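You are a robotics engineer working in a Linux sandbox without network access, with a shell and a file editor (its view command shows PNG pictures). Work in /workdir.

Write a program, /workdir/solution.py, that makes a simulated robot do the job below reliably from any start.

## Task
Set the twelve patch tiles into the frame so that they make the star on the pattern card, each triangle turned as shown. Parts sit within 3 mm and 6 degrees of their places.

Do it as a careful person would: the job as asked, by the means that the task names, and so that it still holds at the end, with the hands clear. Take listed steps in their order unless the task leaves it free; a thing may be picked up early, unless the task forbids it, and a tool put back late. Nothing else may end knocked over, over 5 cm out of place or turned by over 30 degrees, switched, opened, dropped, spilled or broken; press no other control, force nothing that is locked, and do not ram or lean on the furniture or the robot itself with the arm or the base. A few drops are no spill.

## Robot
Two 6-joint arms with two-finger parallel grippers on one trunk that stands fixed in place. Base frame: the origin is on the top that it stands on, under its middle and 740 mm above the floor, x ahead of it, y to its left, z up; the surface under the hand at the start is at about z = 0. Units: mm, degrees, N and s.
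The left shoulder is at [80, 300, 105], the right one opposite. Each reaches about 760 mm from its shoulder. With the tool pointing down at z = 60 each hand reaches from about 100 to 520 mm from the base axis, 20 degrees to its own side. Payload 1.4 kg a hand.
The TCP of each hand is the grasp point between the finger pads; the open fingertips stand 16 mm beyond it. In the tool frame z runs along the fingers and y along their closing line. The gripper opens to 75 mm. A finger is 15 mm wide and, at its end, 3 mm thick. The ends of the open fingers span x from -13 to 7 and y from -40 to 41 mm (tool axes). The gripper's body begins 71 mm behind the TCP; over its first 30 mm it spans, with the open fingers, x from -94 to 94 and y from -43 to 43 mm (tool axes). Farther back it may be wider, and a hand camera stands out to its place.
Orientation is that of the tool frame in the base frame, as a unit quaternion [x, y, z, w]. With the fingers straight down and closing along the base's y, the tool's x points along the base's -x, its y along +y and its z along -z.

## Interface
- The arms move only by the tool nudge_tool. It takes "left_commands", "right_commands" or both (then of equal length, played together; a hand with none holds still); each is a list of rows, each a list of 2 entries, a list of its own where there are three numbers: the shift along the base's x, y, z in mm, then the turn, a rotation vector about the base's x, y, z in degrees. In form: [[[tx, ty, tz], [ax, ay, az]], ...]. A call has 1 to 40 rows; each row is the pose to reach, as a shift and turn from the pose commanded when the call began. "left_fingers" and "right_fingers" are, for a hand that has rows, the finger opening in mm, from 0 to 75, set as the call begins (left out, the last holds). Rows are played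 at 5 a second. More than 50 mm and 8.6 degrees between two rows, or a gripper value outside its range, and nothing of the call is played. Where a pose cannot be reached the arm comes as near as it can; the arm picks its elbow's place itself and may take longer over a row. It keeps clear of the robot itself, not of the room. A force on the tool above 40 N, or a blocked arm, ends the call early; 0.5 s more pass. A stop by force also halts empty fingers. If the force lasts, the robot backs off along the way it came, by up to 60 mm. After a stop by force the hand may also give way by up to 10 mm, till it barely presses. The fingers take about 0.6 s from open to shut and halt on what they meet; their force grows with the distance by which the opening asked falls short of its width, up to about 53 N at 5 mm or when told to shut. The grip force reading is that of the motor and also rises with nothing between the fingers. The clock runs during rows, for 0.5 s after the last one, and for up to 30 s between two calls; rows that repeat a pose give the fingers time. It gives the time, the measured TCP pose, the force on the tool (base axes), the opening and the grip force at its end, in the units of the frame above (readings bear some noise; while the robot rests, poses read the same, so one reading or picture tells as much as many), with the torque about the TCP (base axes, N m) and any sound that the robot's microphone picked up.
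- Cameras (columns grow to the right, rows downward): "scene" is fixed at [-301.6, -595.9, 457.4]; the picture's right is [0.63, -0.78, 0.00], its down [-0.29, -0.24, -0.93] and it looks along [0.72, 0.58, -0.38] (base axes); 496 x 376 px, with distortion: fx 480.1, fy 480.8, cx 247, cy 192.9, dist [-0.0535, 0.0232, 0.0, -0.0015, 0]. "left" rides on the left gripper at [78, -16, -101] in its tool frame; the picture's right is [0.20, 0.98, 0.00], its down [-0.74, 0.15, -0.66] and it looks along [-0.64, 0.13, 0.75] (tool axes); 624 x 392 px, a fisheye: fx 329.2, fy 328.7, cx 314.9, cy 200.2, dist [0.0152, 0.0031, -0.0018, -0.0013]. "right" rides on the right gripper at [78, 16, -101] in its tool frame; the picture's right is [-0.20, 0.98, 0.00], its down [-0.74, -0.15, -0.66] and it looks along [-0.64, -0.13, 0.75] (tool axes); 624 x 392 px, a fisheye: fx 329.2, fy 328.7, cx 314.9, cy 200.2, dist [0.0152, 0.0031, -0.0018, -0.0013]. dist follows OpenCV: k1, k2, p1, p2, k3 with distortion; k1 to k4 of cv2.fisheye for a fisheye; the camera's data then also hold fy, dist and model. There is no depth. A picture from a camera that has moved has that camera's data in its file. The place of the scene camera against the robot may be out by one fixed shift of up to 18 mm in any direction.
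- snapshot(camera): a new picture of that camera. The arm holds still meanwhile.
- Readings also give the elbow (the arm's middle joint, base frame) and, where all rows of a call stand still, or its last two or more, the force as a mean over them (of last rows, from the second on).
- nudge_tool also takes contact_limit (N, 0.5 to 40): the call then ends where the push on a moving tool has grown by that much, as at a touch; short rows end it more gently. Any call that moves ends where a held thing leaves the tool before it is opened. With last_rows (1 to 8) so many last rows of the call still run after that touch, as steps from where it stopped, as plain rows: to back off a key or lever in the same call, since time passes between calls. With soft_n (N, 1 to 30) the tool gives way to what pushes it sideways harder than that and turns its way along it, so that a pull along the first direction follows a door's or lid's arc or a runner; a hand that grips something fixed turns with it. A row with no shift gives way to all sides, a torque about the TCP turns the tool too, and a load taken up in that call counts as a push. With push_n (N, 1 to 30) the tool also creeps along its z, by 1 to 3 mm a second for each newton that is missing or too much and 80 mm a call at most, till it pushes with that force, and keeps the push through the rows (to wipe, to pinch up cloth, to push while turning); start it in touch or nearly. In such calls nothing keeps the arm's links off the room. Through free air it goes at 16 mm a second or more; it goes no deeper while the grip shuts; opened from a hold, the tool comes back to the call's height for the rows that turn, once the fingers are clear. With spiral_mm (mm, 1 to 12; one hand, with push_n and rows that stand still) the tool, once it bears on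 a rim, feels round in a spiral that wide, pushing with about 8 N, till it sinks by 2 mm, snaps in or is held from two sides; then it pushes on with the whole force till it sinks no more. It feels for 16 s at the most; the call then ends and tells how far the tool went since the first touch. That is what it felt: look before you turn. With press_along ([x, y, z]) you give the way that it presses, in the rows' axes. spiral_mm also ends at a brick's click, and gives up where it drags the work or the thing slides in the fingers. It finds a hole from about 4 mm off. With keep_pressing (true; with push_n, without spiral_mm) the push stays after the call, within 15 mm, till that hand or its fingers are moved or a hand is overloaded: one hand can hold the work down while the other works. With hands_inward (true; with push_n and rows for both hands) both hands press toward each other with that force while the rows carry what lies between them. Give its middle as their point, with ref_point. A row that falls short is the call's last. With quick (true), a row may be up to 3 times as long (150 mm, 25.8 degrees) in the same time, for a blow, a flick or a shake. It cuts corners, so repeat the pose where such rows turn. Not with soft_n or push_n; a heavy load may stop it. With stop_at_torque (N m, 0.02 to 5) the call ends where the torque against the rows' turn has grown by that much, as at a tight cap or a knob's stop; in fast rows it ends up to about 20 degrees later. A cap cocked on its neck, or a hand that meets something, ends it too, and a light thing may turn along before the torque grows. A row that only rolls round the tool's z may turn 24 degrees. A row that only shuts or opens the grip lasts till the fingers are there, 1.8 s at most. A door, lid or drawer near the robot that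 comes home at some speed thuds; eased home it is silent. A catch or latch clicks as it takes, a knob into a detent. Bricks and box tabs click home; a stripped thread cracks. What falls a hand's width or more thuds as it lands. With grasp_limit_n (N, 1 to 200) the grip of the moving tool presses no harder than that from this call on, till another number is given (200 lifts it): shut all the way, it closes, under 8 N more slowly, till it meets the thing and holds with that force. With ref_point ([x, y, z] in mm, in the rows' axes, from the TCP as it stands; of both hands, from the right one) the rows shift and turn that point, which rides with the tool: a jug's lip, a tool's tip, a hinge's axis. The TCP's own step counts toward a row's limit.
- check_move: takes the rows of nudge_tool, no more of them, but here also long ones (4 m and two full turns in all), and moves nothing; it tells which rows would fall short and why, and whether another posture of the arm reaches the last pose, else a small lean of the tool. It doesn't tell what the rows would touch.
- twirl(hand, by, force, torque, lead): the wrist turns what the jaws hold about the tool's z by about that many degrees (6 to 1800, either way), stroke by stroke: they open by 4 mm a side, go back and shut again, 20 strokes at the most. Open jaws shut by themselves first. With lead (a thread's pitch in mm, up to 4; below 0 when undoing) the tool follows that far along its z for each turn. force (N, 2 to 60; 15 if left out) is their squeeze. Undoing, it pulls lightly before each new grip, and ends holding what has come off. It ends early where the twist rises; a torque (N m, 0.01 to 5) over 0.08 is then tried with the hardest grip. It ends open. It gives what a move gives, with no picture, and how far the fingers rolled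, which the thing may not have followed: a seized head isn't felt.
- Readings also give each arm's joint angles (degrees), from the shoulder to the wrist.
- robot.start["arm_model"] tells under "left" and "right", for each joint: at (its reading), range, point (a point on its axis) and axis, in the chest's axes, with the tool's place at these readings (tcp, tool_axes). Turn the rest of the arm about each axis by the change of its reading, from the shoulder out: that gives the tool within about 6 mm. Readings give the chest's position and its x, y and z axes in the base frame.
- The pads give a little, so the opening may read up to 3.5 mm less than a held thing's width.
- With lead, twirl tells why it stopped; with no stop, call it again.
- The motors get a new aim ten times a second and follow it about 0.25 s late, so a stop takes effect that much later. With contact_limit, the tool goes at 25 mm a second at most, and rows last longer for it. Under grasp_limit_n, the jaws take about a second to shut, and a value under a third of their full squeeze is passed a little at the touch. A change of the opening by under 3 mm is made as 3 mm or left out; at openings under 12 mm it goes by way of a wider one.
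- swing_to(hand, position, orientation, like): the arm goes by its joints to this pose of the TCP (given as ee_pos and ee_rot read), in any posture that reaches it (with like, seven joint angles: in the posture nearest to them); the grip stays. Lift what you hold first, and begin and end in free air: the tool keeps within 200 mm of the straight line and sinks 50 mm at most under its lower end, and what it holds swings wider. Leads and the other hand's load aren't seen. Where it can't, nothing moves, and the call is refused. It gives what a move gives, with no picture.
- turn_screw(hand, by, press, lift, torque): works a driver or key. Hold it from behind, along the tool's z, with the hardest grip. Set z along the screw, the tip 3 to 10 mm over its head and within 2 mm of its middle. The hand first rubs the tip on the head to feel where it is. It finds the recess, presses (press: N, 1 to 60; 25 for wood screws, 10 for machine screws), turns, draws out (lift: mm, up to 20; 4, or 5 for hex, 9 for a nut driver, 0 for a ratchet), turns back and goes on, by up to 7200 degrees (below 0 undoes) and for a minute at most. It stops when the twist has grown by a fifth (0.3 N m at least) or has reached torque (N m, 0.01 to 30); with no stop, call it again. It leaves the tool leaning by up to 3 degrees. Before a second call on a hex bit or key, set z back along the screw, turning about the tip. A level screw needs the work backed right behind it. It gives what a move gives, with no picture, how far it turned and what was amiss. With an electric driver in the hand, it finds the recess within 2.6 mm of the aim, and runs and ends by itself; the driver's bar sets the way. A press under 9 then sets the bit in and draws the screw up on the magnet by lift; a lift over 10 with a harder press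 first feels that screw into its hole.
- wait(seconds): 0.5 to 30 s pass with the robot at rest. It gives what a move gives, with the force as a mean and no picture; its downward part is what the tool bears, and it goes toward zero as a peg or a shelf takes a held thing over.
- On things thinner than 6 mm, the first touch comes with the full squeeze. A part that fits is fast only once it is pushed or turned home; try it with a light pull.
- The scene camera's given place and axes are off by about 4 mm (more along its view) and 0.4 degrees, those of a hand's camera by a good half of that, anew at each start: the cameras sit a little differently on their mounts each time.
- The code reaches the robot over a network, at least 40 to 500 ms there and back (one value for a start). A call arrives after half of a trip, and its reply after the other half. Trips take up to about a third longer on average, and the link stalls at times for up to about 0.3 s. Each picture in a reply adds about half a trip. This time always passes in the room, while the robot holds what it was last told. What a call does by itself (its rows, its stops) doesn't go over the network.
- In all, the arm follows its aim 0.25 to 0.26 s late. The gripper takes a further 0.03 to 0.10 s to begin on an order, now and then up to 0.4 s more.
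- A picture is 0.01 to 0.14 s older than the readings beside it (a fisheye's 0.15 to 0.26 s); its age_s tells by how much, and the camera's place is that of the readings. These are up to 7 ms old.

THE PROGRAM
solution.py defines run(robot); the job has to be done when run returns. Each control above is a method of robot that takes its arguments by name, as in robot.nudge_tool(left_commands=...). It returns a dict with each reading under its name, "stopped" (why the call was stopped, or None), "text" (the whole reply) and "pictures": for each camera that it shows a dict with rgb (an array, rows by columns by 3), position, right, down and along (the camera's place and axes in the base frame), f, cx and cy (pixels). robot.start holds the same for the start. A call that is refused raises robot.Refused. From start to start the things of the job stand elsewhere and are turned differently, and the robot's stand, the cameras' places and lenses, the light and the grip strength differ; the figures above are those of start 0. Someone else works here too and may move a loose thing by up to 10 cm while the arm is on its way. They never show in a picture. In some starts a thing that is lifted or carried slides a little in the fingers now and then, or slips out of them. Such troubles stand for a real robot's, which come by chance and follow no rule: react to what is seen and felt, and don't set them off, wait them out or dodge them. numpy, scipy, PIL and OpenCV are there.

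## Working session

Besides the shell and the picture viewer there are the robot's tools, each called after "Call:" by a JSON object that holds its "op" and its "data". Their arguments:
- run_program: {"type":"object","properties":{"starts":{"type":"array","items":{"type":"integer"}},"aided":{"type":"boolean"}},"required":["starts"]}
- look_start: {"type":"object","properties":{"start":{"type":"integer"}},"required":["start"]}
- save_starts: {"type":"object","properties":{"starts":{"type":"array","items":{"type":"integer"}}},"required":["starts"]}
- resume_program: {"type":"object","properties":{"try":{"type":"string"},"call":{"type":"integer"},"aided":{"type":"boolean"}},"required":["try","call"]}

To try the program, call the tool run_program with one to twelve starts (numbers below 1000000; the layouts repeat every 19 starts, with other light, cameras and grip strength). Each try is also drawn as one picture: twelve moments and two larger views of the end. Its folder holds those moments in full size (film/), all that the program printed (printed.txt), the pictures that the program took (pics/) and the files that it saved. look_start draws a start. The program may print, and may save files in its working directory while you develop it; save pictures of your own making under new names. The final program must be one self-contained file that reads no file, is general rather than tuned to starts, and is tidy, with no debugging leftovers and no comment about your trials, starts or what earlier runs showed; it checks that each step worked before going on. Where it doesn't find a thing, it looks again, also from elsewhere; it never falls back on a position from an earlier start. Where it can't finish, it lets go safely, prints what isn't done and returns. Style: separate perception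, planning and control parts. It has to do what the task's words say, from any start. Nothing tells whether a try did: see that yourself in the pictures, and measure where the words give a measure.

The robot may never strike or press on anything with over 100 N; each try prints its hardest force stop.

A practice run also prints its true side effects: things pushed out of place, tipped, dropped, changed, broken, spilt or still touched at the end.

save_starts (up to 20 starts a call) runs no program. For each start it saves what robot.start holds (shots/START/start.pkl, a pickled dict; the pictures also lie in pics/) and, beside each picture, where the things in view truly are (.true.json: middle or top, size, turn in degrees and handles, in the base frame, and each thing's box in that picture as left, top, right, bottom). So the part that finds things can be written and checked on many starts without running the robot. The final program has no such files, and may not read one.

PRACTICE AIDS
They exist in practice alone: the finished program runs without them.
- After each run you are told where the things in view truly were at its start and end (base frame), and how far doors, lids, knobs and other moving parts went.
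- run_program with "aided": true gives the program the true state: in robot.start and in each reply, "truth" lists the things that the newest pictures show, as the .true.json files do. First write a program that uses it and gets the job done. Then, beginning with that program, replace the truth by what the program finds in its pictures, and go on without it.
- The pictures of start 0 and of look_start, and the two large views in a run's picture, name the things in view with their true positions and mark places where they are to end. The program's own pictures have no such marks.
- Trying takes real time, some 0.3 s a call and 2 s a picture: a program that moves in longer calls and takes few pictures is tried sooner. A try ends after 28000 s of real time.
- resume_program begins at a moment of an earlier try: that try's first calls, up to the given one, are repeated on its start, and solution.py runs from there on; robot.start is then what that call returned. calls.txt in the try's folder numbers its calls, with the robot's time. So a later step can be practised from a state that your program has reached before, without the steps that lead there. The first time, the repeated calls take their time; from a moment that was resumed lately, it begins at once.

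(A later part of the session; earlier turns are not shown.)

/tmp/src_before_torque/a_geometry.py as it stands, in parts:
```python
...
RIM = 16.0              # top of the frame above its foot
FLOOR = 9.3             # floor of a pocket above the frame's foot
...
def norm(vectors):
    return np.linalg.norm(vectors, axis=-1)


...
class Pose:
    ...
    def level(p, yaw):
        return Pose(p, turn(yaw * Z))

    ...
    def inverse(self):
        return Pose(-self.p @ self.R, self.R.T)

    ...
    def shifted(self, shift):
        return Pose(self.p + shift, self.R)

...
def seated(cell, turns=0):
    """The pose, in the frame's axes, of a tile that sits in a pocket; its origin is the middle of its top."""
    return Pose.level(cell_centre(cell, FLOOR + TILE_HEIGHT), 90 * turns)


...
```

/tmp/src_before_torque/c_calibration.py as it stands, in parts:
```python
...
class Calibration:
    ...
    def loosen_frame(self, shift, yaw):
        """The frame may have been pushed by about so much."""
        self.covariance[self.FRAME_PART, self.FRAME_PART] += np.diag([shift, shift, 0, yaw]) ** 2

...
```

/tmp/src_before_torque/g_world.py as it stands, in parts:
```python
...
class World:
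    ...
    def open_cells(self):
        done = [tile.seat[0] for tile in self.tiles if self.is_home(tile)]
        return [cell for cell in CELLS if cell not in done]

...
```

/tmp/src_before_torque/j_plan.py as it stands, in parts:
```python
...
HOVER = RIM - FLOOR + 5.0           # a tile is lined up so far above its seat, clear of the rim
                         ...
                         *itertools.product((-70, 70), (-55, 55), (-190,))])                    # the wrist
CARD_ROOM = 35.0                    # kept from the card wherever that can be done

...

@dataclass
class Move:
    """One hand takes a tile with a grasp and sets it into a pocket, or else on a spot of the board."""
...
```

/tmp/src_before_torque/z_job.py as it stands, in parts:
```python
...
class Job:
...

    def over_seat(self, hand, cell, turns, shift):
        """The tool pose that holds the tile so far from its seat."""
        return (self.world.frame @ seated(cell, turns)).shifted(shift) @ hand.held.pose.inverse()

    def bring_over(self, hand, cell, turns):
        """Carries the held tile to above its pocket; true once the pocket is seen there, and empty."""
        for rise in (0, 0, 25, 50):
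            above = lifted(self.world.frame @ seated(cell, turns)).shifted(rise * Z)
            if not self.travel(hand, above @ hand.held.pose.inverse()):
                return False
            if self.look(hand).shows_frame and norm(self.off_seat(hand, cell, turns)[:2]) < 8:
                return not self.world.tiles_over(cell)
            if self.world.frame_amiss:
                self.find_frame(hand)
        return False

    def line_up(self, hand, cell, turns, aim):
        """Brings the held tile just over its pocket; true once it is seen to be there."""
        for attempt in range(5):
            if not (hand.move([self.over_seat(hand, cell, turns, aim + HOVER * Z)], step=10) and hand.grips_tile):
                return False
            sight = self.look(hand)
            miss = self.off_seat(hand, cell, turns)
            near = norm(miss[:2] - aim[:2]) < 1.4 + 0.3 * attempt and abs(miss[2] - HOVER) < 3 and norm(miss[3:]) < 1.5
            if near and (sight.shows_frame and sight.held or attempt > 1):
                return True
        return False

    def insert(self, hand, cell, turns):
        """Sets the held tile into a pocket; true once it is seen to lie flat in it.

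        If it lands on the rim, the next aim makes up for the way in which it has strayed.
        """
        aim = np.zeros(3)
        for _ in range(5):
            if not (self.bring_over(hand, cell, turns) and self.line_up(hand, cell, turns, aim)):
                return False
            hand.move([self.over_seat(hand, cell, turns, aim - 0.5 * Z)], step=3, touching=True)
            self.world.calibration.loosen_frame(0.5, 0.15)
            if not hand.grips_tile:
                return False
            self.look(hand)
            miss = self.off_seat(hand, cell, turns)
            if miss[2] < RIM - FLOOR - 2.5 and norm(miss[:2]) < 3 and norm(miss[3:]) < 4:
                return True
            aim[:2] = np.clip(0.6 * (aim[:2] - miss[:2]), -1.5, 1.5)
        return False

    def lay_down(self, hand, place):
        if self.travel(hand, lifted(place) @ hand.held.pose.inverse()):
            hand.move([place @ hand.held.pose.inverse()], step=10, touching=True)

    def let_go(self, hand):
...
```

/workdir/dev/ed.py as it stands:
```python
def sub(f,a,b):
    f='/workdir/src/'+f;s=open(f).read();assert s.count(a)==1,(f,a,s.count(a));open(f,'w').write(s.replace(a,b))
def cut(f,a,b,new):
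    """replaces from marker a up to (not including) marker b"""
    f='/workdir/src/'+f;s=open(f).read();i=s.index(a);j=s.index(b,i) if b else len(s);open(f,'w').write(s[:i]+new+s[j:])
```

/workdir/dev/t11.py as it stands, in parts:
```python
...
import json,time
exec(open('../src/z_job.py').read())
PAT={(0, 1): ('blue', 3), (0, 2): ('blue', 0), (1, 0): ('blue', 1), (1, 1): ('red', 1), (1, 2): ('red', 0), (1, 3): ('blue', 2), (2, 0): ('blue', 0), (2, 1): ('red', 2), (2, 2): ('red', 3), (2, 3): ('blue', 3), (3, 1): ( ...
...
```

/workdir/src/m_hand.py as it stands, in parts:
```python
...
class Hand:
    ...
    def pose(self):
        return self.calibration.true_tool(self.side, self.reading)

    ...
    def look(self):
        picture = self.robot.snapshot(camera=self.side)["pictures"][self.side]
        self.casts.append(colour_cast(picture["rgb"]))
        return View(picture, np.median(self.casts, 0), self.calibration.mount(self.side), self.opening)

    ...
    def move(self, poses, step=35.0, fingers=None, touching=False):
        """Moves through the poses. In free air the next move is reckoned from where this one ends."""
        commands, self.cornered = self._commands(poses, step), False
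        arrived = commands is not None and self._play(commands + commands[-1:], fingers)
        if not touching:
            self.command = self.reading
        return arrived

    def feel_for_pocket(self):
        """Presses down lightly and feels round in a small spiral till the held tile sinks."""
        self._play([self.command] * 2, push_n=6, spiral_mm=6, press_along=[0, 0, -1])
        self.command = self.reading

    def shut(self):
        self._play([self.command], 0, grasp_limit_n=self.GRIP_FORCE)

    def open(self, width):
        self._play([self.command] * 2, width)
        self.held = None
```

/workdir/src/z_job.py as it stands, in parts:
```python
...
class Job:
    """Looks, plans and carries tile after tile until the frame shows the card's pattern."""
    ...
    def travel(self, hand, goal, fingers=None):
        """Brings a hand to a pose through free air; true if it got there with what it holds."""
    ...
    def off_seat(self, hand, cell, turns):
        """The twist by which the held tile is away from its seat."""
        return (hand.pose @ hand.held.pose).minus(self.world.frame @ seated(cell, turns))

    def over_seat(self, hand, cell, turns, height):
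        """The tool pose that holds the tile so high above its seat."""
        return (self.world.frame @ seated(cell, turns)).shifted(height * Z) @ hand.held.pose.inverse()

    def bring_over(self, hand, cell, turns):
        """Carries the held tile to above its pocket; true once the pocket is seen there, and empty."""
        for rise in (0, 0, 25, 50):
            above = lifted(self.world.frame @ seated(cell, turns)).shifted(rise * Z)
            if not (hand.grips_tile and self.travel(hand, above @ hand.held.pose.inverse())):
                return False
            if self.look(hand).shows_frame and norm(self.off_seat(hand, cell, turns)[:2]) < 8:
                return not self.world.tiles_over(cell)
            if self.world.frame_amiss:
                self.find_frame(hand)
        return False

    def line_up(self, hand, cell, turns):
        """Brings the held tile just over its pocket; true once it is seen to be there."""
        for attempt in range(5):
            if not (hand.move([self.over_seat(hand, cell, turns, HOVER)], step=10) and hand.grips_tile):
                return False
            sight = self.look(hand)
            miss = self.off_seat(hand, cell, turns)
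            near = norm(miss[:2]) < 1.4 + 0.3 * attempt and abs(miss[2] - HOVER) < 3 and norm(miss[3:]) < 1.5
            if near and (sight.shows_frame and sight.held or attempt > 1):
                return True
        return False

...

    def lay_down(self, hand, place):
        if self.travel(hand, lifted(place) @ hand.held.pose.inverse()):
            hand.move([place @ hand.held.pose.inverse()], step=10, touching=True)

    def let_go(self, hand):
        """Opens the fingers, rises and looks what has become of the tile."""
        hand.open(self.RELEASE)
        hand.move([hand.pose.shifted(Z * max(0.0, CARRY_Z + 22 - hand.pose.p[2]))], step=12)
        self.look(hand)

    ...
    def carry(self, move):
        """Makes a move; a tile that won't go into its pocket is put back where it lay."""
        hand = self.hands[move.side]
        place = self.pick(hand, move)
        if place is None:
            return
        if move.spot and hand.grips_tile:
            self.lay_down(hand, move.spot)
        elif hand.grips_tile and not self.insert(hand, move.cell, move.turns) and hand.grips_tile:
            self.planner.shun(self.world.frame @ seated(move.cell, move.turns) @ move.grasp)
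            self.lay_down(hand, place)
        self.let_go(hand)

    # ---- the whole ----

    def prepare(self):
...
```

```bash
cd /workdir && cat > dev/t48.py <<'E'
import numpy as np,itertools
rng=np.random.default_rng(0)
t=np.arange(-3,3.1,0.25);G=np.array(list(itertools.product(t,t)))
gi=lambda off,b,L=1.6:np.prod(1/(1+np.exp((np.abs(off)-L)/b)),-1)
K=gi(G[:,None]-G,0.4)
def bayes(s,floor,k):
    def f(aims,lands):
        o=np.exp(-0.5*(G**2).sum(1)/s**2)
        for l in lands:o=o*(1+floor-gi(l-G,0.2))
        return G[(K@o).argmax()]+np.clip(k*(aims[-1]-lands[-1]),-1,1)
    return f
old=lambda aims,lands:np.clip(0.6*(aims[-1]-lands[-1]),-1.5,1.5)
D=[(0,0),(0,0),(1,1),(-1,-1),(1,-1),(-1,1),(0,0)]
diag=lambda r:(lambda aims,lands:r*np.array(D[len(aims)])+np.clip(0.5*(aims[-1]-lands[-1]),-1,1))
for name,f in [('old',old),('diag1',diag(1.)),('diag1.3',diag(1.3)),('bayes1',bayes(1,.02,.5)),('bayes1.4',bayes(1.4,.02,.5)),('bayes1.4k.3',bayes(1.4,.02,.3))]:
    line=name.ljust(12)
    for mode in(0.55,'2.0','2.6'):
        n=[]
        for _ in range(6000 if mode==0.55 else 800):
            w=rng.uniform(0,6.3);c=rng.normal(0,mode,2) if mode==0.55 else float(mode)*np.array([np.cos(w),np.sin(w)])
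            rep=rng.normal(0,.35,2);aims,lands=[np.zeros(2)],[]
            for a in range(6):
                l=aims[-1]+rep+rng.normal(0,.45,2)
                if rng.random()<gi(l-c,.15,1.75):break
                lands.append(l+rng.normal(0,.2,2));aims.append(f(aims,lands))
            else:a=6
            n.append(a+1)
        n=np.array(n);m=n[n>1];line+='  %s: retry %.2f mean %.2f fail %.3f'%(mode,len(m)/len(n),m.mean(),(m>6).mean())
    print(line)
E
python3 dev/t48.py
```

```text
old           0.55: retry 0.07 mean 2.15 fail 0.000  2.0: retry 0.57 mean 3.22 fail 0.070  2.6: retry 0.85 mean 5.33 fail 0.512
diag1         0.55: retry 0.07 mean 2.21 fail 0.002  2.0: retry 0.60 mean 3.28 fail 0.031  2.6: retry 0.88 mean 4.57 fail 0.191
diag1.3       0.55: retry 0.07 mean 2.27 fail 0.007  2.0: retry 0.58 mean 3.31 fail 0.032  2.6: retry 0.86 mean 4.28 fail 0.101
bayes1        0.55: retry 0.07 mean 2.14 fail 0.000  2.0: retry 0.60 mean 2.73 fail 0.010  2.6: retry 0.88 mean 4.00 fail 0.104
bayes1.4      0.55: retry 0.07 mean 2.20 fail 0.002  2.0: retry 0.59 mean 2.76 fail 0.011  2.6: retry 0.86 mean 3.68 fail 0.057
bayes1.4k.3   0.55: retry 0.08 mean 2.16 fail 0.002  2.0: retry 0.56 mean 2.73 fail 0.004  2.6: retry 0.86 mean 3.72 fail 0.075
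```

```bash
cd /workdir && PYTHONPATH=dev python3 - <<'E'
from ed import *
cut('m_hand.py','    def feel_for_pocket(self):','    def shut(self):','')
sub('j_plan.py','''CARD_ROOM = 35.0 ''','''LEEWAY = 1.6                        # the bevels lead a tile into its pocket from so far off
CARD_ROOM = 35.0 ''')
sub('j_plan.py','''@dataclass
class Move:''','''def likeliest_way_in(caught):
    """Where, from a pocket's seen middle, a tile most likely goes in after it has caught on the rim at these spots."""
    def goes_in(off, blur):
        return np.prod(1 / (1 + np.exp((np.abs(off[..., :2]) - LEEWAY) / blur)), -1)

    ticks = np.linspace(-3, 3, 25)
    middles = np.array([*itertools.product(ticks, ticks, [0])])
    odds = np.exp(-0.5 * (norm(middles) / 1.2) ** 2)
    for spot in caught:
        odds *= 1.02 - goes_in(spot - middles, 0.2)
    return middles[np.argmax(goes_in(middles[:, None] - middles, 0.4) @ odds)]


@dataclass
class Move:''')
cut('z_job.py','    def over_seat(','    def bring_over(','''    def over_seat(self, hand, cell, turns, shift):
        """The tool pose that holds the tile so far from its seat."""
        return (self.world.frame @ seated(cell, turns)).shifted(shift) @ hand.held.pose.inverse()

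''')
sub('z_job.py','if not (hand.grips_tile and self.travel(hand, above @ hand.held.pose.inverse())):','if not self.travel(hand, above @ hand.held.pose.inverse()):')
cut('z_job.py','    def line_up(','    def lay_down(','''    def line_up(self, hand, cell, turns, aim):
        """Brings the held tile just over its pocket; true once it is seen to be there."""
        for attempt in range(5):
            if not (hand.move([self.over_seat(hand, cell, turns, aim + HOVER * Z)], step=10) and hand.grips_tile):
                return False
            sight = self.look(hand)
            miss = self.off_seat(hand, cell, turns)
            near = norm(miss[:2] - aim[:2]) < 1.4 + 0.3 * attempt and abs(miss[2] - HOVER) < 3 and norm(miss[3:]) < 1.5
            if near and (sight.shows_frame and sight.held or attempt > 1):
                return True
        return False

    def insert(self, hand, cell, turns):
        """Sets the held tile into a pocket; true once it is seen to be in, and level.

        If it catches on the rim, it is lifted and aimed anew. Fingertips that meet the frame can keep it
        from going deep, so less depth will do after two tries: it then drops home as the fingers open.
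        """
        aim, caught = np.zeros(3), []
        for depth in (2.5, 2.5, 1.0, 1.0, 1.0, 1.0):
            if not (self.bring_over(hand, cell, turns) and self.line_up(hand, cell, turns, aim)):
                return False
            hand.move([self.over_seat(hand, cell, turns, aim - 0.5 * Z)], step=3, touching=True)
            self.world.calibration.loosen_frame(0.5, 0.15)
            if not hand.grips_tile:
                return False
            self.look(hand)
            miss = self.off_seat(hand, cell, turns)
            if miss[2] < RIM - FLOOR - depth and norm(miss[:2]) < 3 and norm(miss[3:]) < 4:
                return True
            caught.append(miss[:3] * [1, 1, 0])
            strayed = np.clip(caught[-1] - aim, -2.5, 2.5)
            aim = likeliest_way_in(caught) - 0.4 * strayed
        return False

''')
E
cat > dev/e9.py <<'E'


# experiment: every pocket is believed to be some mm from where it is
_rng, _bias, _tries = np.random.default_rng(5), np.zeros(3), []
_off, _over, _insert, _line, _let = Job.off_seat, Job.over_seat, Job.insert, Job.line_up, Job.let_go
Job.off_seat = lambda self, *a: _off(self, *a) - np.r_[_bias, 0, 0, 0]
Job.over_seat = lambda self, h, c, t, s: _over(self, h, c, t, s + _bias)
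def _counting(self, *a):
    _tries.append(1)
    return _line(self, *a)
def _biased(self, *a):
    global _bias
    w = _rng.uniform(0, 2 * np.pi)
    _bias = 2.4 * np.array([np.cos(w), np.sin(w), 0])
    _tries.clear()
    r = _insert(self, *a)
    print(len(_tries), '' if r else 'FAILED', end=' ')
    return r
def _letting(self, hand):
    _let(self, hand); print('open', len(self.world.open_cells()), end='; ')
Job.line_up, Job.insert, Job.let_go = _counting, _biased, _letting
E
dev/build.sh src/z_job.py dev/e9.py; diff /tmp/src_before_torque/m_hand.py src/m_hand.py; awk 'length>120{print FILENAME": "FNR": "length}' src/*.py
```

```text
1698 solution.py
32a33
>         self.cornered = False   # the last move was halted before the robot's own body
67a69,73
>     def _way_out(self):
>         """A cornered hand first leans its wrist away from the arm's foot."""
>         out = unit((self.pose.p - self.arm.points[0]) * [1, 1, 0])
>         return [self.pose.moved(np.r_[3 * (out + Z), 6 * np.cross(Z, out)])] if self.cornered else []
> 
70c76
<         joints = self.calibration.joints_for(self.side, poses)
---
>         joints = self.calibration.joints_for(self.side, self._way_out() + poses)
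87c93
<                 self.command = self.reading
---
>                 self.command, self.cornered = self.reading, "robot's body" in reply["text"]
99c105
<         commands = self._commands(poses, step)
---
>         commands, self.cornered = self._commands(poses, step), False
```

Call:
{"op": "run_program", "data": {"starts": [46,41,61], "aided": true}}

```text
start 46: the program ran to its end; ended at 621 s after 393 calls; force stops 0; side effects: none; picture: runs/035_start46/film.png
truly, at the start (base frame, mm): red patch tile middle [467.0, -227.0, 18.0], turned -101.0 degrees; blue patch tile middle [463.0, -367.0, 18.0], turned -49.0 degrees; blue patch tile middle [442.0, 194.0, 18.0], turned -11.0 degrees; red patch tile middle [260.0, 324.0, 18.0], turned 98.0 degrees; blue patch tile middle [280.0, 253.0, 18.0], turned 107.0 degrees; blue patch tile middle [300.0, -235.0, 18.0], turned -162.0 degrees; red patch tile middle [341.0, 345.0, 18.0], turned 78.0 degrees; blue patch tile middle [363.0, -379.0, 18.0], turned 162.0 degrees; blue patch tile middle [247.0, -376.0, 18.0], turned 61.0 degrees; red patch tile middle [218.0, -283.0, 18.0], turned -156.0 degrees; blue patch tile middle [340.0, 175.0, 18.0], turned -173.0 degrees; blue patch tile middle [445.0, 359.0, 18.0], turned 11.0 degrees; teal work board middle [300.0, -365.0, -118.0], turned -90.0 degrees; patch frame middle [345.0, -20.0, 23.0], turned -90.0 degrees; purple work board middle [345.0, -20.0, 4.0], turned -90.0 degrees; star pattern card middle [640.0, -32.0, 133.0], turned -90.0 degrees
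truly, at the end (base frame, mm): red patch tile middle [375.0, -50.0, 28.0], turned 0.0 degrees; blue patch tile middle [434.0, -50.0, 28.0], turned 0.0 degrees; blue patch tile middle [255.0, 10.0, 28.0], turned 180.0 degrees; red patch tile middle [315.0, 11.0, 28.0], turned 180.0 degrees; blue patch tile middle [375.0, 70.0, 28.0], turned 90.0 degrees; blue patch tile middle [374.0, -110.0, 28.0], turned -180.0 degrees; red patch tile middle [375.0, 10.0, 28.0], turned 90.0 degrees; blue patch tile middle [254.0, -49.0, 28.0], turned 90.0 degrees; blue patch tile middle [315.0, -110.0, 28.0], turned -90.0 degrees; red patch tile middle [315.0, -49.0, 28.0], turned -90.0 degrees; blue patch tile middle [435.0, 9.0, 28.0], turned -90.0 degrees; blue patch tile middle [315.0, 70.0, 28.0], turned 0.0 degrees; teal work board middle [300.0, -365.0, -118.0], turned -90.0 degrees; patch frame middle [345.0, -20.0, 23.0], turned -90.0 degrees; purple work board middle [345.0, -20.0, 4.0], turned -90.0 degrees
4  open 11; 3  open 11; 1  open 10; 2  open 9; 1  open 8; 4  open 7; 1  open 6; 4  open 5; 1  open 4; 1  open 3; 2  open 2; 2  open 1; 5  open 0; All twelve tiles sit in the frame as the card shows.

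start 41: the program ran to its end; ended at 678 s after 356 calls; force stops 0; side effects: none; picture: runs/035_start41/film.png
truly, at the start (base frame, mm): red patch tile middle [435.0, -249.0, 18.0], turned 115.0 degrees; blue patch tile middle [437.0, -396.0, 18.0], turned 132.0 degrees; blue patch tile middle [380.0, 125.0, 18.0], turned -179.0 degrees; red patch tile middle [442.0, 297.0, 18.0], turned 78.0 degrees; blue patch tile middle [282.0, 294.0, 18.0], turned 58.0 degrees; blue patch tile middle [306.0, -353.0, 18.0], turned 155.0 degrees; red patch tile middle [364.0, 240.0, 18.0], turned -105.0 degrees; blue patch tile middle [352.0, -446.0, 18.0], turned 27.0 degrees; blue patch tile middle [233.0, -389.0, 18.0], turned -68.0 degrees; red patch tile middle [170.0, -238.0, 18.0], turned -97.0 degrees; blue patch tile middle [202.0, 267.0, 18.0], turned -8.0 degrees; label feeder middle [281.0, 260.0, -84.0], turned -90.0 degrees; patch frame middle [295.0, -70.0, 23.0], turned -90.0 degrees; purple work board middle [295.0, -70.0, 4.0], turned -90.0 degrees; star pattern card middle [582.0, -38.0, 133.0], turned -91.0 degrees; grooved post middle [406.0, 306.0, -278.0], turned -95.0 degrees
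truly, at the end (base frame, mm): red patch tile middle [325.0, -100.0, 28.0], turned 0.0 degrees; blue patch tile middle [385.0, -41.0, 28.0], turned -90.0 degrees; blue patch tile middle [205.0, -99.0, 28.0], turned 90.0 degrees; red patch tile middle [325.0, -41.0, 28.0], turned 90.0 degrees; blue patch tile middle [265.0, 20.0, 28.0], turned 0.0 degrees; blue patch tile middle [265.0, -160.0, 28.0], turned -90.0 degrees; red patch tile middle [265.0, -40.0, 28.0], turned -179.0 degrees; blue patch tile middle [324.0, -160.0, 28.0], turned 180.0 degrees; blue patch tile middle [385.0, -101.0, 28.0], turned 0.0 degrees; red patch tile middle [264.0, -100.0, 28.0], turned -90.0 degrees; blue patch tile middle [205.0, -40.0, 28.0], turned 180.0 degrees; blue patch tile middle [325.0, 20.0, 28.0], turned 90.0 degrees; label feeder middle [281.0, 260.0, -84.0], turned -90.0 degrees; patch frame middle [295.0, -70.0, 23.0], turned -90.0 degrees; purple work board middle [295.0, -70.0, 4.0], turned -90.0 degrees; grooved post middle [321.0, 304.0, -278.0], turned -82.0 degrees
2  open 11; 4  open 10; 1  open 9; 2  open 8; 1  open 7; 2  open 6; 3  open 5; 2  open 4; 4  open 3; 5  open 2; 1  open 1; 1  open 0; All twelve tiles sit in the frame as the card shows.

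start 61: the program ran to its end; ended at 691 s after 445 calls; force stops 0; side effects: none; picture: runs/035_start61/film.png
truly, at the start (base frame, mm): red patch tile middle [380.0, -165.0, 18.0], turned -83.0 degrees; blue patch tile middle [455.0, -275.0, 16.0], turned 124.0 degrees; blue patch tile middle [393.0, 220.0, 18.0], turned 166.0 degrees; red patch tile middle [205.0, 360.0, 18.0], turned 75.0 degrees; blue patch tile middle [182.0, 289.0, 18.0], turned -114.0 degrees; blue patch tile middle [279.0, -142.0, 18.0], turned -83.0 degrees; red patch tile middle [453.0, 333.0, 17.0], turned -28.0 degrees; blue patch tile middle [170.0, -143.0, 18.0], turned -106.0 degrees; blue patch tile middle [170.0, -345.0, 18.0], turned -83.0 degrees; red patch tile middle [302.0, -263.0, 18.0], turned 108.0 degrees; blue patch tile middle [381.0, 407.0, 18.0], turned -153.0 degrees; blue patch tile middle [276.0, 357.0, 18.0], turned -20.0 degrees; patch frame middle [295.0, 30.0, 23.0], turned -90.0 degrees; purple work board middle [295.0, 30.0, 4.0], turned -90.0 degrees; star pattern card middle [571.0, -12.0, 133.0], turned -89.0 degrees
truly, at the end (base frame, mm): red patch tile middle [265.0, 60.0, 28.0], turned 180.0 degrees; blue patch tile middle [205.0, 0.0, 28.0], turned 90.0 degrees; blue patch tile middle [386.0, 0.0, 28.0], turned 0.0 degrees; red patch tile middle [265.0, 0.0, 28.0], turned -90.0 degrees; blue patch tile middle [266.0, 120.0, 28.0], turned 0.0 degrees; blue patch tile middle [265.0, -60.0, 28.0], turned -90.0 degrees; red patch tile middle [325.0, 0.0, 28.0], turned 0.0 degrees; blue patch tile middle [325.0, -61.0, 28.0], turned 180.0 degrees; blue patch tile middle [206.0, 60.0, 28.0], turned 180.0 degrees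; red patch tile middle [325.0, 60.0, 28.0], turned 90.0 degrees; blue patch tile middle [326.0, 120.0, 28.0], turned 90.0 degrees; blue patch tile middle [386.0, 60.0, 28.0], turned -90.0 degrees; patch frame middle [295.0, 30.0, 23.0], turned -90.0 degrees; purple work board middle [295.0, 30.0, 4.0], turned -90.0 degrees; star pattern card middle [571.0, -12.0, 133.0], turned -89.0 degrees
6 FAILED open 12; 2  open 11; 1  open 10; 2  open 9; 1  open 8;   [call 169] None [" as the arm can: row 3 (row 3: the arm would meet the robot's body; short by 6.0 mm and 0.0 degrees)"]
3  open 7; 1  open 6; 1  open 5; 1  open 4;   [call 262] None [" as the arm can: row 2 (row 2: the arm would meet the robot's body; short by 7.0 mm and 1.0 degrees)"]
5  open 3; 4  open 3; 2  open 2; 1  open 1; 3  open 0; All twelve tiles sit in the frame as the card shows.
```

```bash
cd /workdir && PYTHONPATH=dev python3 - <<'E'
from ed import *
sub('z_job.py','''            self.lay_down(hand, place)
        self.let_go(hand)
''','''            self.lay_down(hand, place)
        if not hand.grips_tile:
            print(f"A {move.tile.colour} tile has slipped from the {hand.side} hand.")
        self.let_go(hand)
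''')
E
dev/build.sh final && awk 'length>120{print FILENAME": "FNR": "length}' solution.py; grep -c 'pickle\|_Rec\|truth\|spiral' solution.py; md5sum solution.py
```

```text
1651 solution.py
0
27cdd5b849e31252318512e38c9079cc  solution.py
```

Call:
{"op": "run_program", "data": {"starts": [2001,2002,2003,2004,2005,2006,2007,2008,2009,2010]}}

```text
start 2001: the program ran to its end; ended at 482 s after 254 calls; force stops 0; side effects: none; picture: runs/036_start2001/film.png
truly, at the start (base frame, mm): red patch tile middle [394.0, -199.0, 18.0], turned 78.0 degrees; blue patch tile middle [431.0, -379.0, 18.0], turned 96.0 degrees; blue patch tile middle [381.0, 185.0, 18.0], turned -179.0 degrees; red patch tile middle [342.0, 284.0, 18.0], turned -87.0 degrees; blue patch tile middle [387.0, 350.0, 18.0], turned 77.0 degrees; blue patch tile middle [274.0, -286.0, 18.0], turned 67.0 degrees; red patch tile middle [460.0, 299.0, 15.0], turned 111.0 degrees; blue patch tile middle [414.0, -280.0, 18.0], turned -137.0 degrees; blue patch tile middle [172.0, -394.0, 18.0], turned 150.0 degrees; red patch tile middle [360.0, -398.0, 18.0], turned 14.0 degrees; blue patch tile middle [291.0, 212.0, 18.0], turned -103.0 degrees; blue patch tile middle [243.0, 323.0, 18.0], turned -88.0 degrees; patch frame middle [295.0, -20.0, 23.0], turned -90.0 degrees; purple work board middle [295.0, -20.0, 4.0], turned -90.0 degrees; star pattern card middle [573.0, -3.0, 133.0], turned -90.0 degrees
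truly, at the end (base frame, mm): red patch tile middle [325.0, -50.0, 28.0], turned 0.0 degrees; blue patch tile middle [205.0, -50.0, 28.0], turned 90.0 degrees; blue patch tile middle [205.0, 10.0, 28.0], turned 180.0 degrees; red patch tile middle [265.0, -50.0, 28.0], turned -90.0 degrees; blue patch tile middle [265.0, 70.0, 28.0], turned 0.0 degrees; blue patch tile middle [325.0, -110.0, 28.0], turned -180.0 degrees; red patch tile middle [325.0, 10.0, 28.0], turned 90.0 degrees; blue patch tile middle [385.0, -50.0, 28.0], turned 1.0 degrees; blue patch tile middle [265.0, -110.0, 28.0], turned -90.0 degrees; red patch tile middle [265.0, 10.0, 28.0], turned 180.0 degrees; blue patch tile middle [385.0, 10.0, 28.0], turned -90.0 degrees; blue patch tile middle [325.0, 70.0, 28.0], turned 90.0 degrees; patch frame middle [295.0, -20.0, 23.0], turned -90.0 degrees; purple work board middle [295.0, -20.0, 4.0], turned -90.0 degrees
A blue tile has slipped from the right hand.
All twelve tiles sit in the frame as the card shows.

start 2002: the program ran to its end; ended at 464 s after 250 calls; force stops 0; side effects: none; picture: runs/036_start2002/film.png
truly, at the start (base frame, mm): red patch tile middle [404.0, -210.0, 18.0], turned 46.0 degrees; blue patch tile middle [428.0, -299.0, 18.0], turned -68.0 degrees; blue patch tile middle [350.0, 153.0, 18.0], turned -173.0 degrees; red patch tile middle [208.0, 355.0, 18.0], turned 99.0 degrees; blue patch tile middle [224.0, 180.0, 18.0], turned 99.0 degrees; blue patch tile middle [324.0, -296.0, 18.0], turned 113.0 degrees; red patch tile middle [452.0, 293.0, 17.0], turned 124.0 degrees; blue patch tile middle [180.0, -239.0, 18.0], turned -3.0 degrees; blue patch tile middle [231.0, -396.0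, 18.0], turned -113.0 degrees; red patch tile middle [383.0, -384.0, 18.0], turned 174.0 degrees; blue patch tile middle [372.0, 304.0, 18.0], turned 13.0 degrees; blue patch tile middle [281.0, 280.0, 18.0], turned 35.0 degrees; label feeder middle [281.0, 310.0, -84.0], turned -90.0 degrees; patch frame middle [295.0, -20.0, 23.0], turned -90.0 degrees; purple work board middle [295.0, -20.0, 4.0], turned -90.0 degrees; star pattern card middle [594.0, 3.0, 133.0], turned -83.0 degrees
truly, at the end (base frame, mm): red patch tile middle [325.0, -50.0, 28.0], turned 0.0 degrees; blue patch tile middle [385.0, -50.0, 28.0], turned 0.0 degrees; blue patch tile middle [385.0, 10.0, 28.0], turned -90.0 degrees; red patch tile middle [265.0, 10.0, 28.0], turned 180.0 degrees; blue patch tile middle [325.0, 70.0, 28.0], turned 90.0 degrees; blue patch tile middle [325.0, -110.0, 28.0], turned -180.0 degrees; red patch tile middle [325.0, 10.0, 28.0], turned 90.0 degrees; blue patch tile middle [265.0, -110.0, 28.0], turned -90.0 degrees; blue patch tile middle [205.0, -51.0, 28.0], turned 90.0 degrees; red patch tile middle [265.0, -50.0, 28.0], turned -90.0 degrees; blue patch tile middle [205.0, 10.0, 28.0], turned -180.0 degrees; blue patch tile middle [265.0, 70.0, 28.0], turned 0.0 degrees; label feeder middle [281.0, 310.0, -84.0], turned -90.0 degrees; patch frame middle [295.0, -20.0, 23.0], turned -90.0 degrees; purple work board middle [295.0, -20.0, 4.0], turned -90.0 degrees; grooved post middle [321.0, 354.0, -278.0], turned -82.0 degrees
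All twelve tiles sit in the frame as the card shows.

start 2003: the program ran to its end; ended at 487 s after 255 calls; force stops 0; side effects: none; picture: runs/036_start2003/film.png
truly, at the start (base frame, mm): red patch tile middle [467.0, -227.0, 18.0], turned -101.0 degrees; blue patch tile middle [463.0, -367.0, 18.0], turned -49.0 degrees; blue patch tile middle [442.0, 194.0, 18.0], turned -11.0 degrees; red patch tile middle [260.0, 324.0, 18.0], turned 98.0 degrees; blue patch tile middle [280.0, 253.0, 18.0], turned 107.0 degrees; blue patch tile middle [300.0, -235.0, 18.0], turned -162.0 degrees; red patch tile middle [341.0, 345.0, 18.0], turned 78.0 degrees; blue patch tile middle [363.0, -379.0, 18.0], turned 162.0 degrees; blue patch tile middle [247.0, -376.0, 18.0], turned 61.0 degrees; red patch tile middle [218.0, -283.0, 18.0], turned -156.0 degrees; blue patch tile middle [340.0, 175.0, 18.0], turned -173.0 degrees; blue patch tile middle [445.0, 359.0, 18.0], turned 11.0 degrees; label feeder middle [331.0, 310.0, -84.0], turned -90.0 degrees; patch frame middle [345.0, -20.0, 23.0], turned -90.0 degrees; purple work board middle [345.0, -20.0, 4.0], turned -90.0 degrees; star pattern card middle [640.0, -32.0, 133.0], turned -90.0 degrees
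truly, at the end (base frame, mm): red patch tile middle [375.0, -50.0, 28.0], turned 0.0 degrees; blue patch tile middle [435.0, -50.0, 28.0], turned 0.0 degrees; blue patch tile middle [255.0, 10.0, 28.0], turned 180.0 degrees; red patch tile middle [315.0, 10.0, 28.0], turned -180.0 degrees; blue patch tile middle [375.0, 70.0, 28.0], turned 90.0 degrees; blue patch tile middle [375.0, -110.0, 28.0], turned 180.0 degrees; red patch tile middle [375.0, 10.0, 28.0], turned 90.0 degrees; blue patch tile middle [255.0, -50.0, 28.0], turned 90.0 degrees; blue patch tile middle [315.0, -110.0, 28.0], turned -90.0 degrees; red patch tile middle [315.0, -50.0, 28.0], turned -90.0 degrees; blue patch tile middle [435.0, 10.0, 28.0], turned -90.0 degrees; blue patch tile middle [315.0, 70.0, 28.0], turned 0.0 degrees; label feeder middle [331.0, 310.0, -84.0], turned -90.0 degrees; patch frame middle [345.0, -20.0, 23.0], turned -90.0 degrees; purple work board middle [345.0, -20.0, 4.0], turned -90.0 degrees
All twelve tiles sit in the frame as the card shows.

start 2004: the program ran to its end; ended at 571 s after 263 calls; force stops 0; side effects: none; picture: runs/036_start2004/film.png
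truly, at the start (base frame, mm): red patch tile middle [384.0, -195.0, 18.0], turned -56.0 degrees; blue patch tile middle [373.0, -281.0, 18.0], turned 111.0 degrees; blue patch tile middle [424.0, 154.0, 18.0], turned 26.0 degrees; red patch tile middle [213.0, 329.0, 18.0], turned -37.0 degrees; blue patch tile middle [165.0, 192.0, 18.0], turned -25.0 degrees; blue patch tile middle [453.0, -278.0, 17.0], turned -173.0 degrees; red patch tile middle [461.0, 295.0, 15.0], turned -126.0 degrees; blue patch tile middle [274.0, -370.0, 18.0], turned -78.0 degrees; blue patch tile middle [194.0, -355.0, 18.0], turned 91.0 degrees; red patch tile middle [212.0, -213.0, 18.0], turned 69.0 degrees; blue patch tile middle [340.0, 343.0, 18.0], turned 73.0 degrees; blue patch tile middle [283.0, 175.0, 18.0], turned 108.0 degrees; label feeder middle [281.0, 310.0, -84.0], turned -90.0 degrees; patch frame middle [295.0, -20.0, 23.0], turned -90.0 degrees; purple work board middle [295.0, -20.0, 4.0], turned -90.0 degrees; star pattern card middle [582.0, -23.0, 133.0], turned -91.0 degrees
truly, at the end (base frame, mm): red patch tile middle [325.0, -50.0, 28.0], turned 0.0 degrees; blue patch tile middle [205.0, -50.0, 28.0], turned 90.0 degrees; blue patch tile middle [385.0, 10.0, 28.0], turned -90.0 degrees; red patch tile middle [265.0, 10.0, 28.0], turned -180.0 degrees; blue patch tile middle [325.0, 70.0, 28.0], turned 90.0 degrees; blue patch tile middle [325.0, -110.0, 28.0], turned -180.0 degrees; red patch tile middle [265.0, -50.0, 28.0], turned -90.0 degrees; blue patch tile middle [386.0, -50.0, 28.0], turned 0.0 degrees; blue patch tile middle [265.0, -110.0, 28.0], turned -90.0 degrees; red patch tile middle [325.0, 10.0, 28.0], turned 90.0 degrees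; blue patch tile middle [266.0, 70.0, 28.0], turned 0.0 degrees; blue patch tile middle [205.0, 10.0, 28.0], turned -180.0 degrees; label feeder middle [281.0, 310.0, -84.0], turned -90.0 degrees; patch frame middle [295.0, -20.0, 23.0], turned -90.0 degrees; purple work board middle [295.0, -20.0, 4.0], turned -90.0 degrees; grooved post middle [321.0, 354.0, -278.0], turned -82.0 degrees
All twelve tiles sit in the frame as the card shows.

start 2005: the program ran to its end; ended at 451 s after 261 calls; force stops 0; side effects: none; picture: runs/036_start2005/film.png
truly, at the start (base frame, mm): red patch tile middle [467.0, -223.0, 18.0], turned -9.0 degrees; blue patch tile middle [370.0, -293.0, 18.0], turned 150.0 degrees; blue patch tile middle [441.0, 151.0, 18.0], turned 97.0 degrees; red patch tile middle [401.0, 362.0, 18.0], turned 104.0 degrees; blue patch tile middle [186.0, 195.0, 17.0], turned 25.0 degrees; blue patch tile middle [179.0, -218.0, 15.0], turned 25.0 degrees; red patch tile middle [284.0, 330.0, 18.0], turned 79.0 degrees; blue patch tile middle [348.0, -211.0, 18.0], turned -180.0 degrees; blue patch tile middle [209.0, -370.0, 18.0], turned 81.0 degrees; red patch tile middle [324.0, -388.0, 18.0], turned -83.0 degrees; blue patch tile middle [463.0, 287.0, 18.0], turned 23.0 degrees; blue patch tile middle [322.0, 194.0, 18.0], turned 39.0 degrees; label feeder middle [331.0, 310.0, -84.0], turned -90.0 degrees; patch frame middle [345.0, -20.0, 23.0], turned -90.0 degrees; purple work board middle [345.0, -20.0, 4.0], turned -90.0 degrees; star pattern card middle [631.0, 70.0, 133.0], turned -93.0 degrees
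truly, at the end (base frame, mm): red patch tile middle [314.0, -50.0, 28.0], turned -90.0 degrees; blue patch tile middle [375.0, -110.0, 28.0], turned -180.0 degrees; blue patch tile middle [255.0, 10.0, 28.0], turned -180.0 degrees; red patch tile middle [315.0, 10.0, 28.0], turned -180.0 degrees; blue patch tile middle [315.0, 70.0, 28.0], turned 0.0 degrees; blue patch tile middle [255.0, -50.0, 28.0], turned 90.0 degrees; red patch tile middle [375.0, 10.0, 28.0], turned 90.0 degrees; blue patch tile middle [315.0, -110.0, 28.0], turned -90.0 degrees; blue patch tile middle [435.0, -50.0, 28.0], turned 0.0 degrees; red patch tile middle [375.0, -50.0, 28.0], turned 0.0 degrees; blue patch tile middle [435.0, 10.0, 28.0], turned -90.0 degrees; blue patch tile middle [375.0, 70.0, 28.0], turned 90.0 degrees; label feeder middle [331.0, 310.0, -84.0], turned -90.0 degrees; patch frame middle [345.0, -20.0, 23.0], turned -90.0 degrees; purple work board middle [345.0, -20.0, 4.0], turned -90.0 degrees; grooved post middle [371.0, 354.0, -278.0], turned -82.0 degrees
All twelve tiles sit in the frame as the card shows.

start 2006: the program ran to its end; ended at 460 s after 271 calls; force stops 0; side effects: none; picture: runs/036_start2006/film.png
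truly, at the start (base frame, mm): red patch tile middle [430.0, -265.0, 18.0], turned -83.0 degrees; blue patch tile middle [309.0, -252.0, 18.0], turned 168.0 degrees; blue patch tile middle [486.0, 105.0, 18.0], turned 13.0 degrees; red patch tile middle [250.0, 213.0, 18.0], turned -4.0 degrees; blue patch tile middle [458.0, -438.0, 18.0], turned 52.0 degrees; red patch tile middle [411.0, 255.0, 18.0], turned -108.0 degrees; blue patch tile middle [233.0, -282.0, 18.0], turned 139.0 degrees; blue patch tile middle [186.0, -393.0, 17.0], turned -35.0 degrees; red patch tile middle [343.0, -397.0, 18.0], turned 72.0 degrees; blue patch tile middle [494.0, 300.0, 18.0], turned 70.0 degrees; blue patch tile middle [323.0, 259.0, 18.0], turned 128.0 degrees; label feeder middle [331.0, 260.0, -84.0], turned -90.0 degrees; patch frame middle [345.0, -70.0, 23.0], turned -90.0 degrees; purple work board middle [345.0, -70.0, 4.0], turned -90.0 degrees; star pattern card middle [640.0, -67.0, 133.0], turned -91.0 degrees; grooved post middle [371.0, 304.0, -278.0], turned -82.0 degrees
truly, at the end (base frame, mm): red patch tile middle [315.0, -100.0, 28.0], turned -90.0 degrees; blue patch tile middle [255.0, -100.0, 28.0], turned 90.0 degrees; blue patch tile middle [315.0, 20.0, 28.0], turned 0.0 degrees; red patch tile middle [375.0, -40.0, 28.0], turned 90.0 degrees; blue patch tile middle [435.0, -40.0, 28.0], turned -90.0 degrees; blue patch tile middle [315.0, -160.0, 28.0], turned -90.0 degrees; red patch tile middle [315.0, -40.0, 28.0], turned -179.0 degrees; blue patch tile middle [375.0, -160.0, 28.0], turned 180.0 degrees; blue patch tile middle [435.0, -100.0, 28.0], turned 0.0 degrees; red patch tile middle [375.0, -100.0, 28.0], turned 0.0 degrees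; blue patch tile middle [255.0, -40.0, 28.0], turned 180.0 degrees; blue patch tile middle [375.0, 20.0, 28.0], turned 90.0 degrees; label feeder middle [331.0, 260.0, -84.0], turned -90.0 degrees; patch frame middle [345.0, -70.0, 23.0], turned -90.0 degrees; purple work board middle [345.0, -70.0, 4.0], turned -90.0 degrees; grooved post middle [371.0, 304.0, -278.0], turned -82.0 degrees
A blue tile has slipped from the right hand.
All twelve tiles sit in the frame as the card shows.

start 2007: the program ran to its end; ended at 432 s after 248 calls; force stops 0; side effects: none; picture: runs/036_start2007/film.png
truly, at the start (base frame, mm): red patch tile middle [467.0, -151.0, 18.0], turned -72.0 degrees; blue patch tile middle [408.0, -320.0, 18.0], turned -143.0 degrees; blue patch tile middle [430.0, 225.0, 18.0], turned -179.0 degrees; red patch tile middle [258.0, 347.0, 18.0], turned 123.0 degrees; blue patch tile middle [209.0, 212.0, 18.0], turned 81.0 degrees; blue patch tile middle [216.0, -228.0, 18.0], turned -173.0 degrees; red patch tile middle [449.0, 293.0, 18.0], turned -29.0 degrees; blue patch tile middle [315.0, -192.0, 18.0], turned -82.0 degrees; blue patch tile middle [211.0, -334.0, 18.0], turned 174.0 degrees; red patch tile middle [330.0, -288.0, 18.0], turned -140.0 degrees; blue patch tile middle [340.0, 225.0, 18.0], turned -173.0 degrees; blue patch tile middle [390.0, 377.0, 18.0], turned -136.0 degrees; patch frame middle [345.0, 30.0, 23.0], turned -90.0 degrees; purple work board middle [345.0, 30.0, 4.0], turned -90.0 degrees; star pattern card middle [629.0, 8.0, 133.0], turned -93.0 degrees
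truly, at the end (base frame, mm): red patch tile middle [375.0, 0.0, 28.0], turned 0.0 degrees; blue patch tile middle [435.0, 0.0, 28.0], turned 0.0 degrees; blue patch tile middle [315.0, 120.0, 28.0], turned 0.0 degrees; red patch tile middle [375.0, 60.0, 28.0], turned 90.0 degrees; blue patch tile middle [375.0, 120.0, 28.0], turned 90.0 degrees; blue patch tile middle [375.0, -60.0, 28.0], turned 180.0 degrees; red patch tile middle [315.0, 60.0, 28.0], turned -180.0 degrees; blue patch tile middle [315.0, -60.0, 28.0], turned -90.0 degrees; blue patch tile middle [255.0, 0.0, 28.0], turned 90.0 degrees; red patch tile middle [315.0, 0.0, 28.0], turned -89.0 degrees; blue patch tile middle [255.0, 60.0, 28.0], turned -180.0 degrees; blue patch tile middle [435.0, 60.0, 28.0], turned -90.0 degrees; patch frame middle [345.0, 30.0, 23.0], turned -90.0 degrees; purple work board middle [345.0, 30.0, 4.0], turned -90.0 degrees
All twelve tiles sit in the frame as the card shows.

start 2008: the program ran to its end; ended at 542 s after 271 calls; force stops 0; side effects: none; picture: runs/036_start2008/film.png
truly, at the start (base frame, mm): red patch tile middle [417.0, -285.0, 18.0], turned 109.0 degrees; blue patch tile middle [316.0, -341.0, 18.0], turned 164.0 degrees; blue patch tile middle [447.0, 146.0, 18.0], turned -3.0 degrees; red patch tile middle [304.0, 297.0, 18.0], turned -39.0 degrees; blue patch tile middle [192.0, 142.0, 18.0], turned 144.0 degrees; blue patch tile middle [324.0, -245.0, 18.0], turned -89.0 degrees; red patch tile middle [447.0, 247.0, 18.0], turned 68.0 degrees; blue patch tile middle [185.0, -256.0, 16.0], turned 139.0 degrees; blue patch tile middle [214.0, -438.0, 18.0], turned -64.0 degrees; red patch tile middle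 [509.0, -458.0, 16.0], turned 129.0 degrees; blue patch tile middle [349.0, 161.0, 18.0], turned 0.0 degrees; blue patch tile middle [280.0, 222.0, 18.0], turned -171.0 degrees; patch frame middle [345.0, -70.0, 23.0], turned -90.0 degrees; purple work board middle [345.0, -70.0, 4.0], turned -90.0 degrees; star pattern card middle [641.0, -116.0, 133.0], turned -92.0 degrees
truly, at the end (base frame, mm): red patch tile middle [374.0, -100.0, 28.0], turned 0.0 degrees; blue patch tile middle [375.0, -160.0, 28.0], turned 180.0 degrees; blue patch tile middle [315.0, 20.0, 28.0], turned 0.0 degrees; red patch tile middle [315.0, -40.0, 28.0], turned -180.0 degrees; blue patch tile middle [315.0, -160.0, 28.0], turned -90.0 degrees; blue patch tile middle [435.0, -40.0, 28.0], turned -90.0 degrees; red patch tile middle [375.0, -40.0, 28.0], turned 90.0 degrees; blue patch tile middle [254.0, -40.0, 28.0], turned -180.0 degrees; blue patch tile middle [435.0, -100.0, 28.0], turned 0.0 degrees; red patch tile middle [315.0, -100.0, 28.0], turned -90.0 degrees; blue patch tile middle [375.0, 20.0, 28.0], turned 90.0 degrees; blue patch tile middle [255.0, -100.0, 28.0], turned 90.0 degrees; patch frame middle [345.0, -70.0, 23.0], turned -90.0 degrees; purple work board middle [345.0, -70.0, 4.0], turned -90.0 degrees; star pattern card middle [641.0, -116.0, 133.0], turned -92.0 degrees
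All twelve tiles sit in the frame as the card shows.

start 2009: the program ran to its end; ended at 453 s after 240 calls; force stops 0; side effects: none; picture: runs/036_start2009/film.png
truly, at the start (base frame, mm): red patch tile middle [489.0, -190.0, 18.0], turned -74.0 degrees; blue patch tile middle [443.0, -325.0, 18.0], turned 114.0 degrees; blue patch tile middle [468.0, 211.0, 18.0], turned -11.0 degrees; red patch tile middle [360.0, 237.0, 18.0], turned -41.0 degrees; blue patch tile middle [393.0, 388.0, 18.0], turned -143.0 degrees; blue patch tile middle [409.0, -192.0, 18.0], turned 90.0 degrees; red patch tile middle [477.0, 374.0, 18.0], turned 68.0 degrees; blue patch tile middle [301.0, -152.0, 18.0], turned -114.0 degrees; blue patch tile middle [283.0, -251.0, 18.0], turned -50.0 degrees; red patch tile middle [368.0, -339.0, 18.0], turned 77.0 degrees; blue patch tile middle [250.0, 225.0, 18.0], turned -94.0 degrees; blue patch tile middle [322.0, 385.0, 18.0], turned 13.0 degrees; patch frame middle [345.0, 30.0, 23.0], turned -90.0 degrees; purple work board middle [345.0, 30.0, 4.0], turned -90.0 degrees; star pattern card middle [642.0, 43.0, 133.0], turned -93.0 degrees
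truly, at the end (base frame, mm): red patch tile middle [375.0, 0.0, 28.0], turned 0.0 degrees; blue patch tile middle [375.0, -60.0, 28.0], turned -180.0 degrees; blue patch tile middle [435.0, 0.0, 28.0], turned 0.0 degrees; red patch tile middle [315.0, 60.0, 28.0], turned -180.0 degrees; blue patch tile middle [375.0, 120.0, 28.0], turned 90.0 degrees; blue patch tile middle [255.0, 60.0, 28.0], turned -180.0 degrees; red patch tile middle [375.0, 60.0, 28.0], turned 90.0 degrees; blue patch tile middle [315.0, -60.0, 28.0], turned -90.0 degrees; blue patch tile middle [255.0, 0.0, 28.0], turned 90.0 degrees; red patch tile middle [315.0, 0.0, 28.0], turned -90.0 degrees; blue patch tile middle [435.0, 60.0, 28.0], turned -90.0 degrees; blue patch tile middle [315.0, 120.0, 28.0], turned 0.0 degrees; patch frame middle [345.0, 30.0, 23.0], turned -90.0 degrees; purple work board middle [345.0, 30.0, 4.0], turned -90.0 degrees
All twelve tiles sit in the frame as the card shows.

start 2010: the program ran to its end; ended at 479 s after 266 calls; force stops 0; side effects: none; picture: runs/036_start2010/film.png
truly, at the start (base frame, mm): red patch tile middle [467.0, -245.0, 18.0], turned -154.0 degrees; blue patch tile middle [313.0, -380.0, 18.0], turned 49.0 degrees; blue patch tile middle [458.0, 138.0, 18.0], turned 134.0 degrees; red patch tile middle [252.0, 231.0, 18.0], turned 89.0 degrees; blue patch tile middle [508.0, -405.0, 16.0], turned 37.0 degrees; red patch tile middle [469.0, 249.0, 18.0], turned -15.0 degrees; blue patch tile middle [272.0, -239.0, 18.0], turned -4.0 degrees; blue patch tile middle [199.0, -376.0, 18.0], turned 48.0 degrees; red patch tile middle [422.0, -439.0, 18.0], turned -25.0 degrees; blue patch tile middle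 [372.0, 309.0, 18.0], turned 151.0 degrees; blue patch tile middle [364.0, 162.0, 18.0], turned 7.0 degrees; patch frame middle [345.0, -70.0, 23.0], turned -90.0 degrees; purple work board middle [345.0, -70.0, 4.0], turned -90.0 degrees; teal work board middle [300.0, -415.0, -118.0], turned -90.0 degrees; star pattern card middle [631.0, -93.0, 133.0], turned -86.0 degrees
truly, at the end (base frame, mm): red patch tile middle [375.0, -100.0, 28.0], turned 0.0 degrees; blue patch tile middle [375.0, -160.0, 28.0], turned -180.0 degrees; blue patch tile middle [375.0, 20.0, 28.0], turned 90.0 degrees; red patch tile middle [375.0, -40.0, 28.0], turned 90.0 degrees; blue patch tile middle [435.0, -100.0, 28.0], turned 0.0 degrees; blue patch tile middle [435.0, -40.0, 28.0], turned -90.0 degrees; red patch tile middle [315.0, -40.0, 28.0], turned -180.0 degrees; blue patch tile middle [315.0, -160.0, 28.0], turned -90.0 degrees; blue patch tile middle [255.0, -100.0, 28.0], turned 89.0 degrees; red patch tile middle [315.0, -100.0, 28.0], turned -90.0 degrees; blue patch tile middle [255.0, -40.0, 28.0], turned -180.0 degrees; blue patch tile middle [315.0, 20.0, 28.0], turned 0.0 degrees; teal work board middle [300.0, -415.0, -118.0], turned -90.0 degrees; patch frame middle [345.0, -70.0, 23.0], turned -90.0 degrees; purple work board middle [345.0, -70.0, 4.0], turned -90.0 degrees; star pattern card middle [631.0, -93.0, 133.0], turned -86.0 degrees
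All twelve tiles sit in the frame as the card shows.
```

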